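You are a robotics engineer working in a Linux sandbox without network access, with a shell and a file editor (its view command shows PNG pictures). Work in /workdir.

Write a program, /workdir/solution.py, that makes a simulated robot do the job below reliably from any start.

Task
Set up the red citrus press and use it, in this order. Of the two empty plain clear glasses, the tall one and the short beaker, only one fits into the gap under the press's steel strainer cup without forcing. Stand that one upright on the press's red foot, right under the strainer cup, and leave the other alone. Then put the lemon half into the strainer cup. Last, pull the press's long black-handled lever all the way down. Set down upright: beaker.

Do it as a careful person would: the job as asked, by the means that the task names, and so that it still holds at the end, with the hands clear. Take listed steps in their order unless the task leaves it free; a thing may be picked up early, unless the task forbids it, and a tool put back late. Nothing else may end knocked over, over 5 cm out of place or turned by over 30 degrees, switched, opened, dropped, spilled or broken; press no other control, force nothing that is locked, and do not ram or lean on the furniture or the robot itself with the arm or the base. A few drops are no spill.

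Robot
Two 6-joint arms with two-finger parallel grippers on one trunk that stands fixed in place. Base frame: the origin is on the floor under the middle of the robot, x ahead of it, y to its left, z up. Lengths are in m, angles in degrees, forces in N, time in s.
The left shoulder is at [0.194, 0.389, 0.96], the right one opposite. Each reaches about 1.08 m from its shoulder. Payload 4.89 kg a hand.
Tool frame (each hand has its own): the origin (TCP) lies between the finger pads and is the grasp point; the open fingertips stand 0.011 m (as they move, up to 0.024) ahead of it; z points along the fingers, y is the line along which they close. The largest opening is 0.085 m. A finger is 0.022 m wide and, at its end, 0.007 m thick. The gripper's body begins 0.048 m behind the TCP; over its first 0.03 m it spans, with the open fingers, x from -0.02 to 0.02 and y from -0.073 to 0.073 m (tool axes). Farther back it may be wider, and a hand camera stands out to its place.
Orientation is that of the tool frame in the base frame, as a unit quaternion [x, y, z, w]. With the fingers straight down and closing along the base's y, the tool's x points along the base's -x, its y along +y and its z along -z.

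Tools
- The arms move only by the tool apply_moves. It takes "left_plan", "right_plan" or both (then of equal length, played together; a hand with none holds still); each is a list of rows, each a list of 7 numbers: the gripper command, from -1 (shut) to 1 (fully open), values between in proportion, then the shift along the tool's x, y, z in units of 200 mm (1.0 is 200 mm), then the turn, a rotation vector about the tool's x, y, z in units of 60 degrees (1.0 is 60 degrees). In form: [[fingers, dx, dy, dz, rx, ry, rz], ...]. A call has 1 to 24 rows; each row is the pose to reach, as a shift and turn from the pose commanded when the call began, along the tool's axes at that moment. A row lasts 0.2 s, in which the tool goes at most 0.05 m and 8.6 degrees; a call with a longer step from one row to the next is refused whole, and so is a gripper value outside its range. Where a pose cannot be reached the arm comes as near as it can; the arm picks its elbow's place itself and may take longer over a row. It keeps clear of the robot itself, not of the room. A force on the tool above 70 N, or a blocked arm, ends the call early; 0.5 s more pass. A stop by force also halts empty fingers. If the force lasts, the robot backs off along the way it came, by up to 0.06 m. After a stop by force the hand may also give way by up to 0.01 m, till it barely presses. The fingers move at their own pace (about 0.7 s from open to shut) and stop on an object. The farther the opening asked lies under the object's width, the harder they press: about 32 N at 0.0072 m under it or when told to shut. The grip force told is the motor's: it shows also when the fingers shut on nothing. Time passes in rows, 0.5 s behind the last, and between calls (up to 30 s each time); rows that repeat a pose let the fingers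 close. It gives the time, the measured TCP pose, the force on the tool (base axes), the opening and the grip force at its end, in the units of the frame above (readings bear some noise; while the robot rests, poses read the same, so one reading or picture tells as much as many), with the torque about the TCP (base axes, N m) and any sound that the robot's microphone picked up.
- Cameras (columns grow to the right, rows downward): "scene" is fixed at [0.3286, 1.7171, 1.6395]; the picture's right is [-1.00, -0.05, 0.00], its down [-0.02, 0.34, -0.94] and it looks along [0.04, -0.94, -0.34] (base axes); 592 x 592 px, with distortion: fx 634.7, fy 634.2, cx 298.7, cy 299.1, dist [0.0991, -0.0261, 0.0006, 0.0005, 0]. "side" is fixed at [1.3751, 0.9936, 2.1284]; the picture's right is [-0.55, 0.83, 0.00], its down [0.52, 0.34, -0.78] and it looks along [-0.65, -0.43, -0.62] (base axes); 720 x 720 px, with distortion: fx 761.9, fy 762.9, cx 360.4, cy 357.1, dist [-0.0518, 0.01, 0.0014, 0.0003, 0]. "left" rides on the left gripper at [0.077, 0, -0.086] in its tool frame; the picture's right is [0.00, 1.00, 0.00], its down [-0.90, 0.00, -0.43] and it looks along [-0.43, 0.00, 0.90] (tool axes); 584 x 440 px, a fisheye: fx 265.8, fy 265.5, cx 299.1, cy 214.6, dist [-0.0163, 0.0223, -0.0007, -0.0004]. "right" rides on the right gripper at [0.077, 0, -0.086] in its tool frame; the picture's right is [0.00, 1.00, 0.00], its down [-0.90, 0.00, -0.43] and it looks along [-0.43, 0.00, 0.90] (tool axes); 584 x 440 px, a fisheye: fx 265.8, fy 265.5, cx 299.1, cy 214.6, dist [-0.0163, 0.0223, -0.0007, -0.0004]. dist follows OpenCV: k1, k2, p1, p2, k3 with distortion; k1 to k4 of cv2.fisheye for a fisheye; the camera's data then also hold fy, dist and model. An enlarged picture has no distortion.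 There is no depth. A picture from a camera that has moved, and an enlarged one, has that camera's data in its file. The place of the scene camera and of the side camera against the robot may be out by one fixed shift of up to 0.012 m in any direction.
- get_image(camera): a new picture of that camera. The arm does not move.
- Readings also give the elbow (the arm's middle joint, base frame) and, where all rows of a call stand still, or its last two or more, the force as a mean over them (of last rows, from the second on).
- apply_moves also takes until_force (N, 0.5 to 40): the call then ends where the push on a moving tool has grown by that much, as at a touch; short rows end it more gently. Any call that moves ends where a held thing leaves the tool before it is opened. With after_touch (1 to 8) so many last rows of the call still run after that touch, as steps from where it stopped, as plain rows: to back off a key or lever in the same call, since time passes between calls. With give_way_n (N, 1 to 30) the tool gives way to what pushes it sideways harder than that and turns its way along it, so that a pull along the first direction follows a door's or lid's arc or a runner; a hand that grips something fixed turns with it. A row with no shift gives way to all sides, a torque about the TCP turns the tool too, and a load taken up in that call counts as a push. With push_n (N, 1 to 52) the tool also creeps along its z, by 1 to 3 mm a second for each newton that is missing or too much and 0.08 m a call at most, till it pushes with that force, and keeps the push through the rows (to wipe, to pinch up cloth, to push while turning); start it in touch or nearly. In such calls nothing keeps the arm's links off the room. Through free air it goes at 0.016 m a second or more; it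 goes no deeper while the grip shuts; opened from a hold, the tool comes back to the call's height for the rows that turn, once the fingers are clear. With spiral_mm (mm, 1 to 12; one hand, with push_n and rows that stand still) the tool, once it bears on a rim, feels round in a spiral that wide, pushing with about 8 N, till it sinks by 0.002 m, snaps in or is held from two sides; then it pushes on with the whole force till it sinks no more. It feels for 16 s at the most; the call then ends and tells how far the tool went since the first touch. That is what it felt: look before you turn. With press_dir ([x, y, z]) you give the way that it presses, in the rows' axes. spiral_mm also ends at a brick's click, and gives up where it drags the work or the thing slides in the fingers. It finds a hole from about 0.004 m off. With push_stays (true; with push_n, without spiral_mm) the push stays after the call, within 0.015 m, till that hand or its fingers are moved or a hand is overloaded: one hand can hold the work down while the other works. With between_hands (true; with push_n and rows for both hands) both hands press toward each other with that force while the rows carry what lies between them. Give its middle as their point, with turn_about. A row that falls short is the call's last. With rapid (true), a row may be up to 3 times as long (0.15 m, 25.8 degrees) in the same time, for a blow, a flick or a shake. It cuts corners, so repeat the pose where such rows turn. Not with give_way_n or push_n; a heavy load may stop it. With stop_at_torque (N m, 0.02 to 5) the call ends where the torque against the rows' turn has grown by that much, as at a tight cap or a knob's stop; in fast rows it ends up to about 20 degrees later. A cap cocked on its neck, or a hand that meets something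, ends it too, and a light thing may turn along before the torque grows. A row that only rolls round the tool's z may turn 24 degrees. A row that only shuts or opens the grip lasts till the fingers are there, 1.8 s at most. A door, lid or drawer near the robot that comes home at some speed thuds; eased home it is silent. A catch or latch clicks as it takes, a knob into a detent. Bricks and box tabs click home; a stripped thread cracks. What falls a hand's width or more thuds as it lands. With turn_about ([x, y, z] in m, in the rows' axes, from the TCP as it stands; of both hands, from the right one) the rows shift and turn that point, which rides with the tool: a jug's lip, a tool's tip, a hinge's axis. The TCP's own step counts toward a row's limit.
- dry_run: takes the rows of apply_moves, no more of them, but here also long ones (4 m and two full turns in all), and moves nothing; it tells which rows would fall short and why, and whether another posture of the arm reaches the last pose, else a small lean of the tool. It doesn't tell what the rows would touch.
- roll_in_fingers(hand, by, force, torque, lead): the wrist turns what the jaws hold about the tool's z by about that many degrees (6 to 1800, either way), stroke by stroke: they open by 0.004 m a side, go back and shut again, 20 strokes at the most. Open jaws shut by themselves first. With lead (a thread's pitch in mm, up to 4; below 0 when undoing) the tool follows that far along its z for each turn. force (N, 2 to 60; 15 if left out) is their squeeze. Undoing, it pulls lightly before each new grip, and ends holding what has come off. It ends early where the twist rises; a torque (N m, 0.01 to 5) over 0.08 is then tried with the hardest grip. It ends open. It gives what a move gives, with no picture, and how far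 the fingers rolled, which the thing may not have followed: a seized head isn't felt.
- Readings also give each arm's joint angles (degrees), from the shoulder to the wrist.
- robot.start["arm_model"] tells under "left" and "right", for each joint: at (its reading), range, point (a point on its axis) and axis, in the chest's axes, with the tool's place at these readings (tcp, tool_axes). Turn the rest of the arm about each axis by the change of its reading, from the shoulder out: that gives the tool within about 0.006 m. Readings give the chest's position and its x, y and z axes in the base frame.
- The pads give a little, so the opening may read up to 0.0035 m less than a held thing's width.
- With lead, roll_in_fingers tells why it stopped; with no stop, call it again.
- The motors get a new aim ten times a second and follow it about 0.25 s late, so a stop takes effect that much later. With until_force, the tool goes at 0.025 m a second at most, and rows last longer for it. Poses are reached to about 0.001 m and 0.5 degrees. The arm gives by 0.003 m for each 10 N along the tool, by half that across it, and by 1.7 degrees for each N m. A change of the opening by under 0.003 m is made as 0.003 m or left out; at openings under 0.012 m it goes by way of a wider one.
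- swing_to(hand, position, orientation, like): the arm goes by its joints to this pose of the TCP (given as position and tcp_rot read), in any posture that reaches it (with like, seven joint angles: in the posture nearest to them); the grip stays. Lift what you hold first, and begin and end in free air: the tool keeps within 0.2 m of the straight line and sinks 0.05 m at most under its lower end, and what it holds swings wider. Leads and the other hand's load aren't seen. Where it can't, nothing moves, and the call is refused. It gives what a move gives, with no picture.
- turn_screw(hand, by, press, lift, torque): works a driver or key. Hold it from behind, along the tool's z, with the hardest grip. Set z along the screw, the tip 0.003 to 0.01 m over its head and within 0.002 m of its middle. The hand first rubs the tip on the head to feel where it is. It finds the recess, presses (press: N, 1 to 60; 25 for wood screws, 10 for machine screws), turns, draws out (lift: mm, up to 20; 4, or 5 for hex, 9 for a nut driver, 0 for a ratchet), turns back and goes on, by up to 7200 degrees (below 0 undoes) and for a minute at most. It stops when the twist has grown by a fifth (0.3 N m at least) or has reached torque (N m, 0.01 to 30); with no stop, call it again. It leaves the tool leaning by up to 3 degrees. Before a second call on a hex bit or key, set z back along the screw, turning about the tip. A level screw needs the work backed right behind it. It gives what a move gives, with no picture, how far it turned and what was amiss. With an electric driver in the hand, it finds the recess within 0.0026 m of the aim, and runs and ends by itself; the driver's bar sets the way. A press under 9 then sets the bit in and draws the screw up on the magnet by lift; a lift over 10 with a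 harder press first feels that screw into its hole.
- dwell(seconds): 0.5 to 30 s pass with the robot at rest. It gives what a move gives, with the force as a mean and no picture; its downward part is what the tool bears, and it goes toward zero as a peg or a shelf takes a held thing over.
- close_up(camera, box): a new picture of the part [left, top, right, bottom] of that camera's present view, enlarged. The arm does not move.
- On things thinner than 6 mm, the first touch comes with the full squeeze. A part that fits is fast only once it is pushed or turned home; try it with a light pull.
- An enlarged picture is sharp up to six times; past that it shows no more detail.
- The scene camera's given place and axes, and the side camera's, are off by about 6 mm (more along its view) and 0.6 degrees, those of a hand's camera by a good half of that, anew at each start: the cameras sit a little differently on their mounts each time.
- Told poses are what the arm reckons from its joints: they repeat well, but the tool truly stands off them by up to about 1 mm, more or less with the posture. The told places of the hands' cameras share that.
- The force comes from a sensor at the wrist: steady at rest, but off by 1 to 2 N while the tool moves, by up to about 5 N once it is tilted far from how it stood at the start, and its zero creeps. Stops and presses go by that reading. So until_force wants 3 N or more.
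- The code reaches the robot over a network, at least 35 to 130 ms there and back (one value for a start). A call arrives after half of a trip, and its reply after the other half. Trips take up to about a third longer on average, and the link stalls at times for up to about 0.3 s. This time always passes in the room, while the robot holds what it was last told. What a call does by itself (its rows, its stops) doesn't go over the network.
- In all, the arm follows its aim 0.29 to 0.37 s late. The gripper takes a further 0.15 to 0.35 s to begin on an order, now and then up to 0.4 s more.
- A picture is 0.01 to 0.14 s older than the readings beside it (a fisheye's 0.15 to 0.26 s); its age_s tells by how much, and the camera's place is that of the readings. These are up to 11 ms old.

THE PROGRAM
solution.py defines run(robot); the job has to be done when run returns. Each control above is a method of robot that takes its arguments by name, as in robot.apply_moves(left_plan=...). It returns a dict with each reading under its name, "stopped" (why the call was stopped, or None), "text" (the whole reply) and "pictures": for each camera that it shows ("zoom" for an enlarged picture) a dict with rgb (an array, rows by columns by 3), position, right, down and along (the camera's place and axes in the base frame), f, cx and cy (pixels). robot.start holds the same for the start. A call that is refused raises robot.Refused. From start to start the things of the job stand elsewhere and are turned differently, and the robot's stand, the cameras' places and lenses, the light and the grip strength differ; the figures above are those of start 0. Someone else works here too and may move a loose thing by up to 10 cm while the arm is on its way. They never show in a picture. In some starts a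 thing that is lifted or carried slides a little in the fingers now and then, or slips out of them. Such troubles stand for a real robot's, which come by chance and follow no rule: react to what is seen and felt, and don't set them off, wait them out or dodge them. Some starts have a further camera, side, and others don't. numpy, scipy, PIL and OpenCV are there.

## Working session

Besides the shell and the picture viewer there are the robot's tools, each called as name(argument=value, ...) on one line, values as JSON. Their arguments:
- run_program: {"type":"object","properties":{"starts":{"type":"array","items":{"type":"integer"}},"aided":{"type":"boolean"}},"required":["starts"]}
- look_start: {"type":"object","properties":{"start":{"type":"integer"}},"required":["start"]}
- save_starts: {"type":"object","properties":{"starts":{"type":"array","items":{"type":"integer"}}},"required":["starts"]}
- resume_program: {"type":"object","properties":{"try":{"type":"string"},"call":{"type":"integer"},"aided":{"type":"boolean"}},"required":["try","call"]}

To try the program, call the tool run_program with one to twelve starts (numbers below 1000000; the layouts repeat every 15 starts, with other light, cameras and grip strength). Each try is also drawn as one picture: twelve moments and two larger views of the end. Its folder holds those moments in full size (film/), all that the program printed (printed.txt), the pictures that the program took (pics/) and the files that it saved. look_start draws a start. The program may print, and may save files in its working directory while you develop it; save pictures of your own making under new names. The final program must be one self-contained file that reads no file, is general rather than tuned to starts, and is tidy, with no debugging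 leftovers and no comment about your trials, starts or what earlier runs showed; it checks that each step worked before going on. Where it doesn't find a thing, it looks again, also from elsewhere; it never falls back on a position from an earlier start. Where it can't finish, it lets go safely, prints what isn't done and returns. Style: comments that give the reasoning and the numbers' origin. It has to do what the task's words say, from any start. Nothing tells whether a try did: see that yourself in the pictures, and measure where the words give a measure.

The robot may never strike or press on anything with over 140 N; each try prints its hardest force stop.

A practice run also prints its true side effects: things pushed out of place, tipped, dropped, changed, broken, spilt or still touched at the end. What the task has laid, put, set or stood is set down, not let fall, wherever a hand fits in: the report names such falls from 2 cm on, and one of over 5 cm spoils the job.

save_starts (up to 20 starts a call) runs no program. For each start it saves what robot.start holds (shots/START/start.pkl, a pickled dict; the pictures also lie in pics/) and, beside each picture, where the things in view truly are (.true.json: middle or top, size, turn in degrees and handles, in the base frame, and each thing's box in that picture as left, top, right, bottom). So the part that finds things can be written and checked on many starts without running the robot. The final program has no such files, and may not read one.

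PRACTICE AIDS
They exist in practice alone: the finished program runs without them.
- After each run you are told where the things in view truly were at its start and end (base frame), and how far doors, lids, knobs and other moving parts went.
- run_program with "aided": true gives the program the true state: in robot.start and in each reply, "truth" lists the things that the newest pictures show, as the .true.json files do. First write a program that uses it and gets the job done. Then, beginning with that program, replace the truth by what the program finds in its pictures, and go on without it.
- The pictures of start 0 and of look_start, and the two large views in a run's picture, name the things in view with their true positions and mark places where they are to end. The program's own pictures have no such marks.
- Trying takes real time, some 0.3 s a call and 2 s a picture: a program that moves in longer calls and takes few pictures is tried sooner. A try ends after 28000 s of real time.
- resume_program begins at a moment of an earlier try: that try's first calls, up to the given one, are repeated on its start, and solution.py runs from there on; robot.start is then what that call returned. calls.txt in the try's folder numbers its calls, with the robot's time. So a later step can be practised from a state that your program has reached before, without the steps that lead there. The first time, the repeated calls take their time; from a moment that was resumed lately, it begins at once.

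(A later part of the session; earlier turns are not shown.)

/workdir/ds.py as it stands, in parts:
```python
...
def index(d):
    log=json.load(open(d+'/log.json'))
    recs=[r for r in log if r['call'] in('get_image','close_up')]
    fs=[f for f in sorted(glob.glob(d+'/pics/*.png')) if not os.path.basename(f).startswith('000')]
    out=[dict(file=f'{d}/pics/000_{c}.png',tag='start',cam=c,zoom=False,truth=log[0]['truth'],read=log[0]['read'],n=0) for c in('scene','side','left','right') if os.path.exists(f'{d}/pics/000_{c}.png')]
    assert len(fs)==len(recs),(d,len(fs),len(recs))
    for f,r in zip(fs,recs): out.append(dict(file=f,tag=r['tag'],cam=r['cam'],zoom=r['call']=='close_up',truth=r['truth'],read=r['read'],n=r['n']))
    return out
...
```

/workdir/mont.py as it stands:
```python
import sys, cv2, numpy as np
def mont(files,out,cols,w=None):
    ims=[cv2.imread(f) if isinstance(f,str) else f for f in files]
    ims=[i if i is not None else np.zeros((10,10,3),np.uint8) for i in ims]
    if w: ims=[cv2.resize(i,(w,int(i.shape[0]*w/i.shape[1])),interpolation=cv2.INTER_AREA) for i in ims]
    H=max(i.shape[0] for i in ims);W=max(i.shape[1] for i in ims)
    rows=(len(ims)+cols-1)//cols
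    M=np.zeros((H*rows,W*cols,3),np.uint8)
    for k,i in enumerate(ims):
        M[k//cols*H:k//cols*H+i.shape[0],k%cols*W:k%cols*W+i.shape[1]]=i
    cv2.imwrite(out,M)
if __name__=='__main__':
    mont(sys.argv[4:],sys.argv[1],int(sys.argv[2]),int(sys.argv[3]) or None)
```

View /workdir/runs/014_start0/film.png

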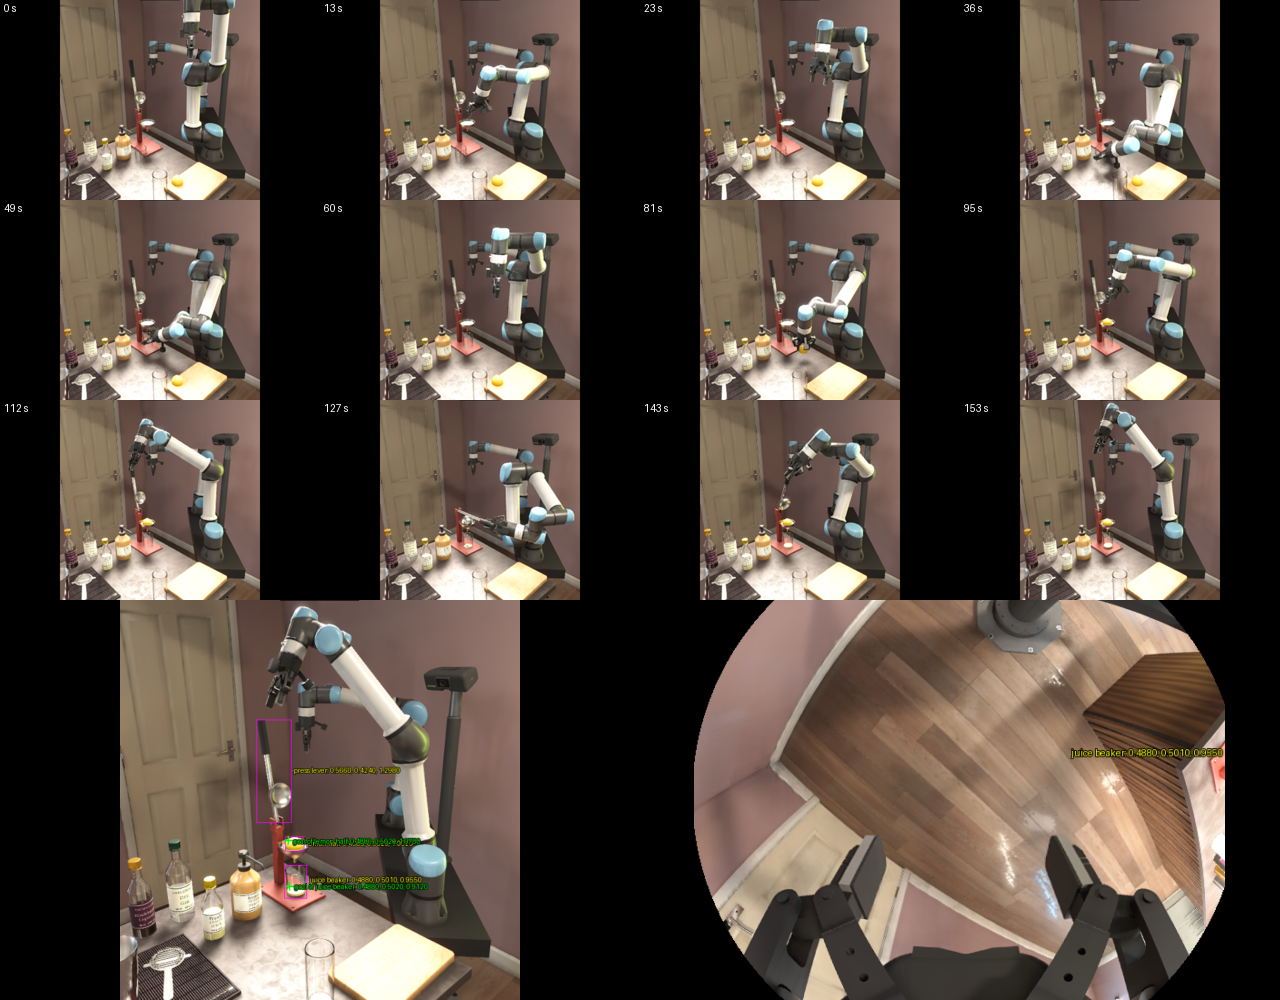

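```bash
cd /workdir && grep -n -A40 "# lever" runs/014_start0/log.txt | cut -c1-200 | sed 's/(.juice.*lemon[^)]*)//' | head -50; grep "lemon" runs/014_start7/log.txt | grep spot | awk '$NF>0.13' | head -30
```

```text
77:   # lever left (-15, 60, 1)
78-80 105.1 pull_lever/travel/follow l [0.5531, 0.3667, 1.5032] F [-0.3, -0.2, -1.0] o 0.0851 0.2    100.0
79-82 109.9 pull_lever/follow l [0.586, 0.4029, 1.4151] F [-1.0, -0.6, -1.0] o 0.0851 0.1    100.0
80-83 111.6 pull_lever/work_lever/grip/follow l [0.586, 0.4028, 1.4152] F [-0.3, -0.7, -0.9] o 0.0267 31.7    100.0
81-84 117.1 pull_lever/work_lever/follow l [0.4004, 0.5898, 1.3233] F [-4.0, -7.8, -1.6] o 0.0267 31.4    41.5
82-85 120.2 pull_lever/work_lever/follow l [0.3544, 0.636, 1.1945] F [-2.8, -5.2, 0.0] o 0.0267 31.8    12.1
83-86 124.1 pull_lever/work_lever/follow l [0.3507, 0.6399, 1.1549] F [-3.3, -2.4, 0.0] o 0.0267 31.8  ['heard: thud']  4.0
84-87 125.9 pull_lever/work_lever/follow l [0.3503, 0.6403, 1.142] F [-0.1, -0.1, 8.5] o 0.0267 31.6    1.4
85-88 127.0 pull_lever/work_lever/follow l [0.3504, 0.6403, 1.139] F [-2.8, 1.0, 18.1] o 0.0267 32.3    0.9
86-89 127.9 pull_lever/work_lever/follow l [0.3503, 0.6402, 1.1377] F [-3.1, 2.6, 26.1] o 0.0267 31.7    0.6
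87-90 128.8 pull_lever/work_lever/follow l [0.3502, 0.6401, 1.1367] F [-3.2, 0.7, 28.4] o 0.0267 31.3    0.4
88-91 129.7 pull_lever/work_lever/follow l [0.35, 0.64, 1.1353] F [-3.4, 1.3, 30.5] o 0.0267 32.2    0.1
89-92 130.6 pull_lever/work_lever/follow l [0.3497, 0.6396, 1.1348] F [2.1, 4.7, 22.5] o 0.0267 32.2    -0.0
90-93 131.6 pull_lever/work_lever/follow l [0.3495, 0.6392, 1.1343] F [1.7, 0.2, 43.3] o 0.0267 32.3    -0.0
91-   # pressed 43.3 -0.141 True
92-95 137.9 pull_lever/work_lever/follow l [0.3498, 0.6377, 1.1644] F [-6.8, -7.0, -1.4] o 0.0267 31.8    6.1
93-96 143.4 pull_lever/work_lever/follow l [0.4659, 0.5234, 1.3929] F [-3.4, -2.8, -0.8] o 0.0267 32.2    65.0
94-97 146.3 pull_lever/work_lever/follow l [0.5579, 0.4313, 1.4197] F [-0.6, 0.2, -1.8] o 0.0267 31.7    91.9
95-98 149.4 pull_lever/work_lever/follow l [0.5842, 0.4052, 1.4157] F [1.1, 1.7, 1.0] o 0.0267 31.2    99.4
96-99 151.0 pull_lever/grip/follow l [0.5844, 0.4044, 1.4152] F [-0.2, -0.4, -1.0] o 0.0851 0.0    100.0
97-100 152.7 pull_lever/follow l [0.5532, 0.3668, 1.5028] F [0.1, -0.8, -0.8] o 0.0851 0.0    100.0
   # spot lemon half [0.1196 0.6623 0.922 ] 0.151
   # spot lemon half [0.2708 0.8312 0.922 ] 0.166
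   # spot lemon half [0.2801 0.8102 0.922 ] 0.168
   # spot lemon half [0.2144 0.5873 0.922 ] 0.145
   # spot lemon half [0.2786 0.8172 0.922 ] 0.255
   # spot lemon half [0.2105 0.5884 0.922 ] 0.169
   # spot lemon half [0.2791 0.82   0.922 ] 0.217
   # spot lemon half [0.121  0.6637 0.922 ] 0.135
   # spot lemon half [0.1251 0.6664 0.922 ] 0.136
   # spot lemon half [0.2801 0.8102 0.922 ] 0.165
   # spot lemon half [0.2786 0.82   0.922 ] 0.198
   # spot lemon half [0.2119 0.5899 0.922 ] 0.163
   # spot lemon half [0.283  0.8004 0.922 ] 0.237
```

```bash
cd /workdir && ls runs | head -12; for d in runs/005* runs/006*; do echo == $d; tail -n 22 $d/printed.txt | cut -c1-220; done; python3 - <<'E'
import ds
from mont import mont
I=ds.index('runs/014_start7')
z=[e for e in I if 'survey' in e['tag']]
full=[k for k,e in enumerate(z) if not e['zoom']]
print(full)
mont([z[k+j]['file'] for k in full[:4] for j in (6,7)],'v/a.jpg',4,400)
E
```

```text
002_start6
003_start0
004_start0
005_start3
006_start3
007_start0
007_start1
008_start10
008_start11
008_start12
008_start13
008_start14
== runs/005_start3
   truth  [('juice beaker', [0.651, 0.01, 0.955], 0), ('lemon half', [0.65, 0.01, 1.093], 0), ('press lever', [0.65, -0.101, 1.298], 100.0)]
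  68.6 close err [-0.4     0.7215  0.5538] F [-0.1  0.3  0.8] T [-0.16, 0.0, -0.28] open 0.0264 25.4 None []
  70.2 pull 90 err [-0.3 -0.2  0.4] F [-0.3 -0.3  4.4] T [-0.21, -0.1, -0.35] open 0.0264 26.0 None []
  71.9 pull 80 err [-0.4     0.0785  0.3538] F [0.  1.1 6.5] T [-0.21, -0.03, -0.31] open 0.0264 26.4 None []
  73.5 pull 70 err [-0.4     0.5344  0.0861] F [-1.8  0.4  4.4] T [-0.33, -0.16, -0.14] open 0.0264 25.5 None []
  75.0 pull 60 err [-0.4     0.1     0.3129] F [-0.4  1.9  5.9] T [-0.35, -0.28, -0.13] open 0.0264 25.7 None []
   truth  [('juice beaker', [0.651, 0.01, 0.955], 0), ('lemon half', [0.65, 0.01, 1.093], 0), ('press lever', [0.65, 0.009, 1.273], 60.0)]
  76.7 pull 50 err [-0.4     0.5195  0.1076] F [-2.3  1.8  4.2] T [-0.47, -0.21, -0.13] open 0.0264 25.8 None []
  78.3 pull 40 err [-0.4    -0.0924  0.3195] F [-2.   2.3  4.7] T [-0.42, 0.05, -0.26] open 0.0264 26.3 None []
  79.8 pull 30 err [-0.4     0.7129 -0.6   ] F [-2.1  3.5  5. ] T [-0.53, -0.2, -0.26] open 0.0264 25.5 None []
  81.4 pull 20 err [-0.3     0.1861 -0.1656] F [-2.2  1.3  3.3] T [-0.37, -0.24, -0.2] open 0.0264 25.5 None []
   truth  [('juice beaker', [0.651, 0.01, 0.955], 0), ('lemon half', [0.65, 0.01, 1.093], 0), ('press lever', [0.65, 0.077, 1.184], 19.9)]
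  83.1 pull 10 err [-0.3    -0.1462  0.4785] F [-5.1  2.3  2.9] T [-0.21, -0.01, -0.12] open 0.0264 25.9 None []
  84.7 pull 0 err [-0.2 -0.   5.9] F [-3.1  3.5 15.6] T [-0.11, 0.1, -0.01] open 0.0264 25.5 None ['heard: thud']
   truth  [('juice beaker', [0.651, 0.01, 0.955], 0), ('lemon half', [0.65, 0.01, 1.092], 0), ('press lever', [0.65, 0.085, 1.13], 1.2)]
  86.2 end err [-0.1     0.8655 30.8036] F [0.  4.2 9.7] T [0.13, -0.06, -0.28] open 0.0267 26.2 stopped in row 3 (right hand): the force on the tool changed by as much as was asked; the commanded pose now lies on the ro
   truth  [('juice beaker', [0.651, 0.01, 0.955], 0), ('lemon half', [0.65, 0.01, 1.092], 0), ('press lever', [0.65, 0.085, 1.131], 1.3)]
   truth  [('juice beaker', [0.651, 0.01, 0.955], 0), ('lemon half', [0.65, 0.01, 1.092], 0), ('press lever', [0.65, 0.085, 1.131], 1.3)]
  89.0 open err [ 0.1 -0.1  2.3] F [0.2 0.7 1.5] T [-0.12, -0.11, -0.19] open 0.0604 0.1 None []
  90.9 back err [ 0.2 -0.  -6.1] F [0.2 0.9 0.6] T [-0.13, -0.13, -0.19] open 0.0601 0.0 None []
   truth  [('juice beaker', [0.651, 0.01, 0.955], 0), ('lemon half', [0.65, 0.01, 1.093], 0), ('press lever', [0.65, -0.101, 1.298], 100.0)]
   truth  [('juice beaker', [0.651, 0.01, 0.955], 0), ('lemon half', [0.65, 0.01, 1.093], 0), ('press lever', [0.65, -0.101, 1.298], 100.0)]
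== runs/006_start3
   truth [('lemon half', [0.65, 0.01, 1.092], 0), ('press lever', [0.65, 0.085, 1.131], 1.5)]
  92.7 to 0 err [ 0.2 -0.   4.6] F [-1.3  4.7 19.7] T [0.27, 0.02, -0.41] open 0.0264 25.9 None []
   truth [('lemon half', [0.65, 0.01, 1.092], 0), ('press lever', [0.65, 0.085, 1.13], 0.9)]
  94.2 to -1 err [ 0.4    -0.1574  6.2867] F [ 0.   7.  31.9] T [0.26, 0.07, -0.25] open 0.0264 25.7 None []
   truth [('lemon half', [0.65, 0.01, 1.091], 0), ('press lever', [0.65, 0.085, 1.128], 0.3)]
  95.7 to -2 err [ 0.3    -0.3294  9.5719] F [ 6.1 13.2 52.8] T [0.28, -0.01, -0.32] open 0.0264 25.6 None []
   truth [('lemon half', [0.65, 0.01, 1.091], 0), ('press lever', [0.65, 0.085, 1.127], -0.0)]
[ 6.  12.9 53.2]  angles: [49.7, 54.7, 0.0, 61.5, 206.6, 139.5, -91.8]
right_elbow: [0.2788, -0.1512, 1.206]
chest position: [-0.0007, -0.0, 0.96]
chest axes: [[1.0, 0.0, 0.0009], [0.0, 1.0, 0.0], [-0.0009, 0.0, 1.0]]
   truth [('lemon half', [0.65, 0.01, 1.091], 0), ('press lever', [0.65, 0.085, 1.127], -0.0)]
 101.1 back 3 err [  0.1      0.2837 -14.3541] F [-1.4  4.4 22.2] T [-0.66, -0.14, -0.19] open 0.0264 25.9 None []
   truth [('lemon half', [0.65, 0.01, 1.091], 0), ('press lever', [0.65, 0.085, 1.127], 0.1)]
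 104.6 back 10 err [ 0.4     1.0538 -9.2215] F [-0.6  7.5  5.1] T [-0.88, -0.39, -0.45] open 0.0267 25.9 None []
   truth [('lemon half', [0.65, 0.01, 1.092], 0), ('press lever', [0.65, 0.084, 1.15], 8.1)]
 107.2 up 30 err [ 0.5    -1.1871  0.6   ] F [1.  9.7 6.6] T [-0.37, -0.2, -0.35] open 0.0264 26.2 None []
 109.9 up 60 err [ 0.4    -1.9    -0.2871] F [2.5 7.6 9.8] T [0.01, -0.14, -0.26] open 0.0264 25.3 None []
 112.7 up 90 err [ 0.4 -1.5 -1.6] F [2.1 2.  4.4] T [0.12, -0.2, -0.24] open 0.0264 26.1 None []
 113.8 up 97 err [ 0.5     0.4234 -1.5129] F [ 2.4  2.5 -0.6] T [0.13, -0.01, -0.24] open 0.0264 25.8 None []
 114.8 up 100 err [ 0.5     0.8215 -1.6462] F [ 2.8  3.5 -5.8] T [0.13, -0.22, -0.31] open 0.0264 26.0 None []
   truth [('lemon half', [0.65, 0.01, 1.092], 0), ('press lever', [0.65, -0.1, 1.298], 99.9)]
[0, 8, 16, 24, 32, 40, 48, 56]
```

View /workdir/v/a.jpg

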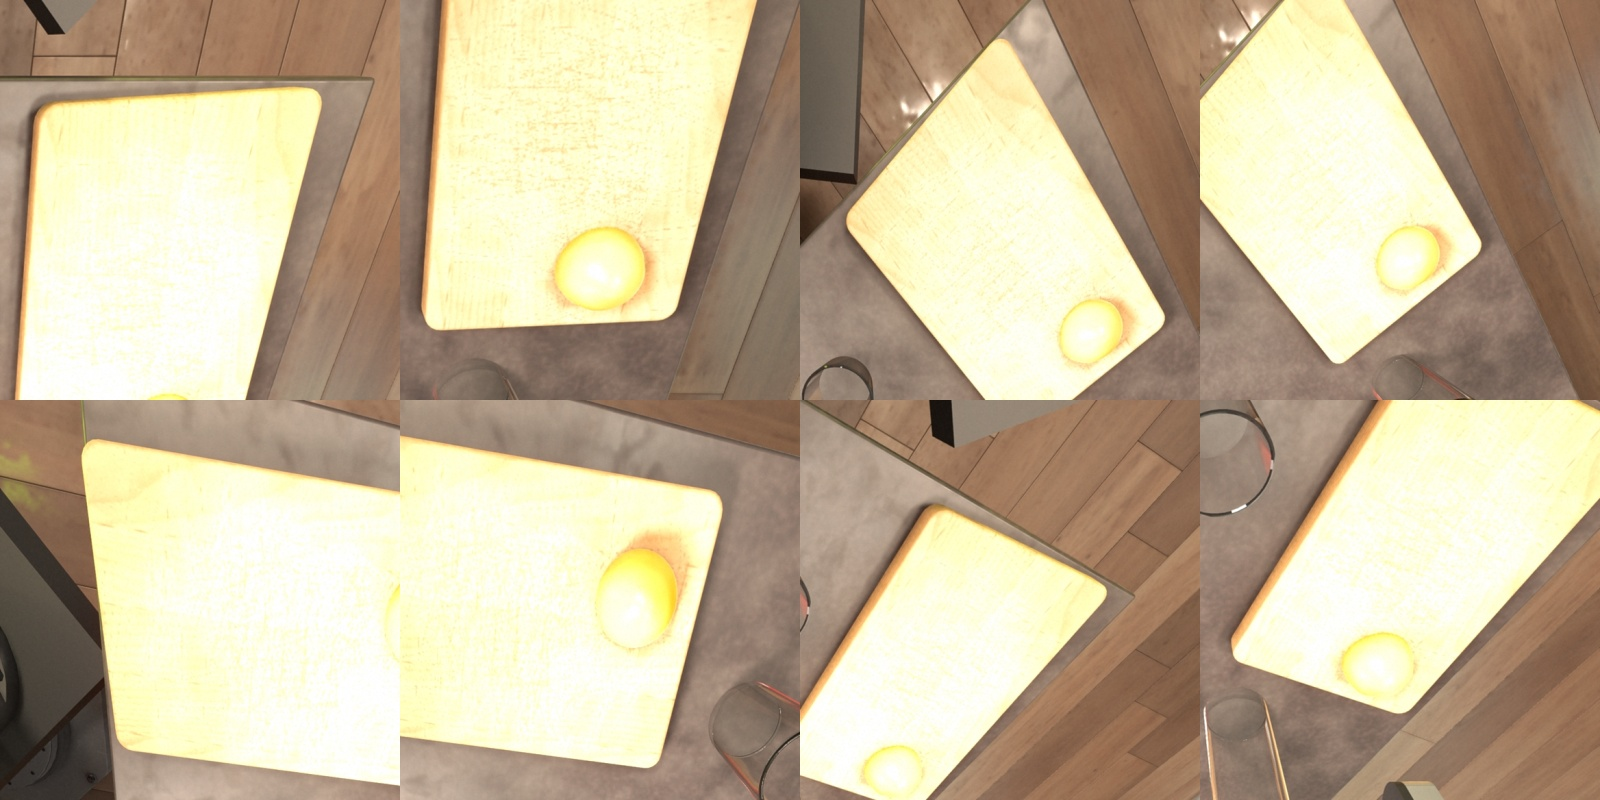

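```bash
cd /workdir && grep -v "# spot" runs/014_start12/log.txt | sed -n '14,75p' | cut -c1-250 | sed 's/\/follow//; s/bring\///; s/ 100.0$//' ; grep -A22 "# lever" runs/014_start13/log.txt | cut -c1-200 | sed 's/(.juice.*lemon[^)]*)//; s/pull_lever\///'
```

```text
33 35.2 bring l [0.6944, 0.2105, 0.9481] F [-1.0, 0.4, 1.4] o 0.0851 0.1   ('juice', 0.699, 0.211, 0.943, 0) ('lemon', 0.752, 0.332, 0.94, 0)
34 37.5 take/grip l [0.6947, 0.2107, 0.948] F [-0.7, 0.9, 1.5] o 0.0635 41.0   ('juice', 0.7, 0.21, 0.943, 0) ('lemon', 0.752, 0.332, 0.94, 0)
35 39.0 carry l [0.6948, 0.2108, 0.9678] F [-0.6, 1.0, -0.2] o 0.0635 41.3   ('juice', 0.7, 0.21, 0.962, 0) ('lemon', 0.752, 0.332, 0.94, 0)
36 43.6 carry l [0.5778, -0.018, 0.9802] F [-1.1, 1.0, 0.3] o 0.0635 41.1   ('juice', 0.583, -0.019, 0.975, 0) ('lemon', 0.752, 0.332, 0.94, 0)
37 45.6 carry l [0.6556, -0.0319, 0.9739] F [-0.6, 0.9, 0.3] o 0.0635 41.0   ('juice', 0.661, -0.033, 0.969, 0) ('lemon', 0.752, 0.332, 0.94, 0)
38 47.0 carry l [0.6951, -0.0388, 0.9684] F [-0.9, 0.6, 0.0] o 0.0635 40.8   ('juice', 0.7, -0.039, 0.963, 0) ('lemon', 0.752, 0.332, 0.94, 0)
39 48.9 carry/set_down l [0.6956, -0.0389, 0.96] F [-0.6, 0.7, 1.8] o 0.0635 40.9 stopped in row 6 (left hand): the force on the tool changed by as much as was asked; the commanded pose now lies on the row's line  ('juice', 0.701, -0.039
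40 50.5 carry/set_down/grip l [0.6956, -0.0389, 0.9601] F [-0.6, 0.7, 1.2] o 0.0851 0.0   ('juice', 0.701, -0.039, 0.955, 0) ('lemon', 0.752, 0.332, 0.94, 0)
41 52.7 carry/set_down/withdraw l [0.6044, -0.0224, 0.9661] F [-0.7, 0.6, 1.3] o 0.0851 0.0   ('juice', 0.701, -0.039, 0.955, 0) ('lemon', 0.752, 0.332, 0.94, 0)
42 55.1 carry/set_down/withdraw l [0.5883, -0.0194, 1.1102] F [-0.3, 0.3, 0.1] o 0.0851 0.0   ('juice', 0.701, -0.039, 0.955, 0) ('lemon', 0.752, 0.332, 0.94, 0)
43 57.9 check/look/travel l [0.6781, 0.0239, 1.0989] F [0.3, 1.7, 0.0] o 0.0851 0.1   ('juice', 0.701, -0.039, 0.955, 0) ('lemon', 0.752, 0.332, 0.94, 0)
47 62.3 survey/look/travel l [0.6852, 0.2799, 1.3174] F [0.3, 0.2, -0.2] o 0.0851 0.1   ('juice', 0.701, -0.039, 0.955, 0) ('lemon', 0.752, 0.332, 0.94, 0)
   # board [-0.0146  0.4254  0.    ] 3.203 0.748
   # plan lemon half -120 -120 4 [ 0.7002 -0.0395  1.075 ]
57 70.5 travel l [0.7632, 0.3437, 1.1096] F [0.8, 0.8, -0.4] o 0.0805 0.1   ('juice', 0.701, -0.039, 0.955, 0) ('lemon', 0.752, 0.332, 0.94, 0)
59 72.6 bring l [0.7621, 0.3433, 1.0009] F [0.9, 0.8, -0.1] o 0.0805 0.0   ('juice', 0.701, -0.039, 0.955, 0) ('lemon', 0.752, 0.332, 0.94, 0)
63 77.2 bring l [0.7534, 0.3298, 0.9458] F [0.3, 0.5, -0.3] o 0.0805 0.2   ('juice', 0.701, -0.039, 0.955, 0) ('lemon', 0.752, 0.332, 0.94, 0)
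64 79.5 take/grip l [0.7533, 0.3299, 0.9466] F [0.6, 0.6, -0.5] o 0.0517 24.7   ('juice', 0.701, -0.039, 0.955, 0) ('lemon', 0.754, 0.331, 0.94, 0)
   # lemon grip 41.0 0.046 0.052 24.7
65 81.1 carry l [0.7532, 0.3298, 0.9743] F [0.3, 1.1, -1.7] o 0.0517 25.7   ('juice', 0.701, -0.039, 0.955, 0) ('lemon', 0.753, 0.331, 0.968, 0)
66 83.9 carry l [0.7014, 0.1104, 0.9741] F [0.4, 0.9, -0.9] o 0.0517 25.3   ('juice', 0.701, -0.039, 0.955, 0) ('lemon', 0.702, 0.111, 0.968, 0)
67 85.2 carry l [0.7013, 0.0974, 1.0418] F [0.3, 0.9, -0.4] o 0.0464 0.1 stopped in row 4 (left hand): the held thing left the tool; the commanded pose is now the measured one  ('juice', 0.701, -0.039, 0.955, 0) ('lemon', 0.702, 0.109, 0
69 87.8 carry l [0.7013, 0.0973, 1.042] F [0.3, 0.9, -0.6] o 0.0464 0.1   ('juice', 0.701, -0.039, 0.955, 0) ('lemon', 0.702, 0.109, 0.918, 0)
   # carry stopped stopped in row 4 (left hand): the held thing left the tool; the commanded pose is now the measured one 0.046 0.1
70 89.2 carry/escape/grip l [0.7013, 0.0973, 1.0419] F [-0.1, 0.9, -0.4] o 0.0625 0.1   ('juice', 0.701, -0.039, 0.955, 0) ('lemon', 0.702, 0.109, 0.918, 0)
71 91.6 carry/escape l [0.7091, 0.1103, 1.11] F [0.7, 0.3, -0.7] o 0.0625 0.0   ('juice', 0.701, -0.039, 0.955, 0) ('lemon', 0.702, 0.109, 0.918, 0)
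72 94.3 check/look/travel l [0.6883, -0.0045, 1.24] F [0.3, 1.5, -0.3] o 0.0851 0.0   ('juice', 0.701, -0.039, 0.955, 0) ('lemon', 0.702, 0.109, 0.918, 0)
76 97.1 check/look/travel l [0.6976, -0.0018, 1.2402] F [0.3, 0.9, -0.2] o 0.0851 0.1   ('juice', 0.701, -0.039, 0.955, 0) ('lemon', 0.702, 0.109, 0.918, 0)
80 101.1 check/look/travel l [0.6682, -0.0207, 1.2401] F [-0.3, 0.6, 0.1] o 0.0851 0.1   ('juice', 0.701, -0.039, 0.955, 0) ('lemon', 0.702, 0.109, 0.918, 0)
84 105.5 survey/look/travel l [0.7366, 0.3212, 1.3169] F [0.9, 0.6, -0.3] o 0.0851 0.2   ('juice', 0.701, -0.039, 0.955, 0) ('lemon', 0.702, 0.109, 0.918, 0)
   # board [-0.0146  0.4254  0.    ] 3.203 0.716
   # plan lemon half -120 -120 4 [ 0.7002 -0.0395  1.075 ]
94 113.2 travel l [0.7104, 0.1216, 1.1098] F [0.5, 1.0, -0.2] o 0.0805 0.1   ('juice', 0.701, -0.039, 0.955, 0) ('lemon', 0.702, 0.109, 0.918, 0)
96 115.5 bring l [0.71, 0.1212, 0.9795] F [0.6, 0.3, -0.3] o 0.0805 0.1   ('juice', 0.701, -0.039, 0.955, 0) ('lemon', 0.749, 0.085, 0.918, 0)
   # moved None
100 118.7 bring l [0.71, 0.1213, 1.1092] F [0.6, 0.7, -0.9] o 0.0805 0.0   ('juice', 0.701, -0.039, 0.955, 0) ('lemon', 0.751, 0.084, 0.918, 0)
101 123.8 survey/look/travel l [0.6606, 0.1152, 1.3172] F [-0.3, 0.3, -0.1] o 0.0851 0.0   ('juice', 0.701, -0.039, 0.955, 0) ('lemon', 0.751, 0.084, 0.918, 0)
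   # board [-0.0146  0.4214  0.    ] 3.203 0.836
   # plan lemon half -120 -120 4 [ 0.7002 -0.0395  1.075 ]
111 133.9 travel l [0.7603, 0.0992, 1.1095] F [0.2, 0.6, -0.6] o 0.0805 0.0   ('juice', 0.701, -0.039, 0.955, 0) ('lemon', 0.751, 0.084, 0.918, 0)
113 136.2 bring l [0.7603, 0.0989, 0.9792] F [0.2, 1.4, -1.0] o 0.0805 0.0   ('juice', 0.701, -0.039, 0.955, 0) ('lemon', 0.751, 0.084, 0.918, 0)
117 140.9 bring l [0.7514, 0.083, 0.9242] F [0.1, 0.5, -0.3] o 0.0805 0.1   ('juice', 0.701, -0.039, 0.955, 0) ('lemon', 0.751, 0.084, 0.918, 0)
118 143.2 take/grip l [0.7516, 0.083, 0.9245] F [0.2, 0.8, -0.1] o 0.0517 25.8   ('juice', 0.701, -0.039, 0.955, 0) ('lemon', 0.752, 0.084, 0.918, 0)
   # lemon grip 41.0 0.046 0.052 25.8
119 144.9 carry l [0.7517, 0.0829, 0.9527] F [0.5, 0.6, -1.4] o 0.0517 25.4   ('juice', 0.701, -0.039, 0.955, 0) ('lemon', 0.752, 0.084, 0.946, 0)
120 146.3 carry l [0.7005, 0.1104, 0.9521] F [0.4, 0.6, -1.0] o 0.0517 25.7   ('juice', 0.701, -0.039, 0.955, 0) ('lemon', 0.701, 0.111, 0.946, 0)
121 148.7 carry l [0.7, 0.0804, 1.1308] F [-0.1, 0.7, -1.0] o 0.0517 25.5   ('juice', 0.701, -0.039, 0.955, 0) ('lemon', 0.701, 0.081, 1.125, 0)
122 150.8 carry l [0.6999, -0.0396, 1.1312] F [0.2, 1.4, -1.4] o 0.0517 25.5   ('juice', 0.701, -0.039, 0.955, 0) ('lemon', 0.701, -0.039, 1.125, 0)
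123 154.6 carry/set_down l [0.7001, -0.0402, 1.0997] F [0.6, 0.9, 0.0] o 0.0517 25.4 stopped in row 16 (left hand): the force on the tool changed by as much as was asked; the commanded pose now lies on the row's lin  ('juice', 0.701, -0.
124 156.2 carry/set_down/grip l [0.7001, -0.0402, 1.0997] F [0.3, 0.9, -0.6] o 0.0625 0.1   ('juice', 0.701, -0.039, 0.955, 0) ('lemon', 0.701, -0.039, 1.093, 0)
125 157.7 carry/set_down/withdraw l [0.6998, -0.0391, 1.1341] F [0.2, 0.7, -0.6] o 0.0625 0.1   ('juice', 0.701, -0.039, 0.955, 0) ('lemon', 0.701, -0.039, 1.093, 0)
126 159.1 carry/set_down/withdraw l [0.7077, -0.0263, 1.164] F [0.4, 0.7, -0.7] o 0.0625 0.0   ('juice', 0.701, -0.039, 0.955, 0) ('lemon', 0.701, -0.039, 1.093, 0)
127 161.7 check/look/travel l [0.6879, -0.0045, 1.2396] F [0.5, 0.7, -0.6] o 0.0851 0.0   ('juice', 0.701, -0.039, 0.955, 0) ('lemon', 0.701, -0.039, 1.093, 0)
131 165.0 check/look/travel l [0.6774, 0.0249, 1.0991] F [0.2, 1.3, -0.3] o 0.0851 0.0   ('juice', 0.701, -0.039, 0.955, 0) ('lemon', 0.701, -0.039, 1.093, 0)
   # lever left (0, 0, 1)
135 171.1 pull_lever/make_way/travel r [0.5281, -0.4867, 1.2289] F [0.3, 0.8, 0.2] o 0.0851 0.0   ('juice', 0.701, -0.039, 0.955, 0) ('lemon', 0.701, -0.039, 1.093, 0)
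136 176.8 pull_lever/travel l [0.6006, -0.1786, 1.4156] F [-1.6, 0.5, 2.4] o 0.0851 0.2   ('juice', 0.701, -0.039, 0.955, 0) ('lemon', 0.701, -0.039, 1.093, 0)
138 181.7 pull_lever l [0.7002, -0.1794, 1.415] F [-2.3, -0.1, 2.5] o 0.0851 0.1   ('juice', 0.701, -0.039, 0.955, 0) ('lemon', 0.701, -0.039, 1.093, 0)
139 183.5 pull_lever/work_lever/grip l [0.7003, -0.1795, 1.4148] F [-2.2, -0.7, 2.8] o 0.0265 41.3   ('juice', 0.701, -0.039, 0.955, 0) ('lemon', 0.701, -0.039, 1.093, 0)
140 189.2 pull_lever/work_lever l [0.7003, 0.0828, 1.3233] F [-5.8, -2.8, 1.5] o 0.0265 41.6   ('juice', 0.701, -0.039, 0.955, 0) ('lemon', 0.701, -0.039, 1.093, 0) 41.5
141 192.4 pull_lever/work_lever l [0.7003, 0.1475, 1.1951] F [-4.4, -3.6, 3.4] o 0.0265 41.7   ('juice', 0.701, -0.039, 0.955, 0) ('lemon', 0.701, -0.039, 1.093, 0) 12.2
142 196.4 pull_lever/work_lever l [0.7005, 0.1534, 1.1563] F [-2.4, -6.0, 2.7] o 0.0265 42.2  ['heard: thud'] ('juice', 0.701, -0.039, 0.955, 0) ('lemon', 0.701, -0.039, 1.093, 0) 4.3
   # lever left (0, 0, 1)
81 97.8 make_way/travel/follow r [0.5283, -0.487, 1.2296] F [0.1, 0.0, -0.5] o 0.0853 0.1    100.0
82 104.1 travel/follow l [0.6015, -0.1804, 1.4157] F [-2.3, 6.4, -2.9] o 0.0853 0.1    100.0
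84 108.8 follow l [0.7013, -0.1801, 1.4155] F [-3.0, 6.5, -3.6] o 0.0853 0.1    100.0
85 110.5 work_lever/grip/follow l [0.701, -0.1795, 1.4155] F [-2.3, 8.1, -3.1] o 0.0265 43.2    100.0
86 116.0 work_lever/follow l [0.7013, 0.083, 1.3239] F [-0.6, 6.1, -1.2] o 0.0265 43.7    41.5
87 119.2 work_lever/follow l [0.7012, 0.1482, 1.195] F [-1.2, 8.5, -1.4] o 0.0265 43.3    12.1
88 123.1 work_lever/follow l [0.7011, 0.1539, 1.1553] F [-0.9, 7.6, -0.6] o 0.0265 43.6  ['heard: thud']  4.0
89 124.8 work_lever/follow l [0.7009, 0.1546, 1.1431] F [-0.9, 7.4, 5.3] o 0.0265 43.6    1.6
90 125.9 work_lever/follow l [0.7011, 0.1545, 1.1405] F [2.4, 6.9, 11.6] o 0.0265 43.7    1.1
91 126.8 work_lever/follow l [0.7011, 0.1546, 1.1398] F [2.0, 7.7, 16.3] o 0.0265 43.8    0.9
92 127.7 work_lever/follow l [0.7013, 0.1545, 1.1389] F [3.6, 7.4, 18.9] o 0.0265 43.7    0.8
93 128.6 work_lever/follow l [0.7011, 0.1544, 1.1384] F [4.3, 7.0, 21.1] o 0.0267 44.0    0.7
94 129.5 work_lever/follow l [0.7011, 0.1544, 1.1379] F [3.1, 8.8, 24.0] o 0.0267 43.8    0.6
95 130.4 work_lever/follow l [0.701, 0.1544, 1.1367] F [5.0, 7.9, 24.9] o 0.0267 43.5    0.3
96 131.3 work_lever/follow l [0.701, 0.1545, 1.1352] F [4.3, 6.7, 26.1] o 0.0267 43.9    0.0
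97 132.2 work_lever/follow l [0.701, 0.1544, 1.1351] F [4.8, 8.1, 30.6] o 0.0267 43.7    -0.0
98 133.2 work_lever/follow l [0.701, 0.1544, 1.1351] F [5.6, 6.2, 34.0] o 0.0267 43.8    -0.0
99 134.1 work_lever/follow l [0.701, 0.1544, 1.1351] F [6.0, 7.5, 37.1] o 0.0267 43.5    -0.0
100 135.0 work_lever/follow l [0.701, 0.1543, 1.135] F [7.1, 6.4, 41.9] o 0.0273 43.6    -0.0
   # pressed 42.5 0.0 True
102 141.7 work_lever/follow l [0.701, 0.153, 1.1652] F [-1.4, 6.4, -2.9] o 0.0265 43.9    6.0
103 147.2 work_lever/follow l [0.7009, -0.0094, 1.3931] F [-4.5, 6.7, -3.7] o 0.0265 43.6    65.0
```

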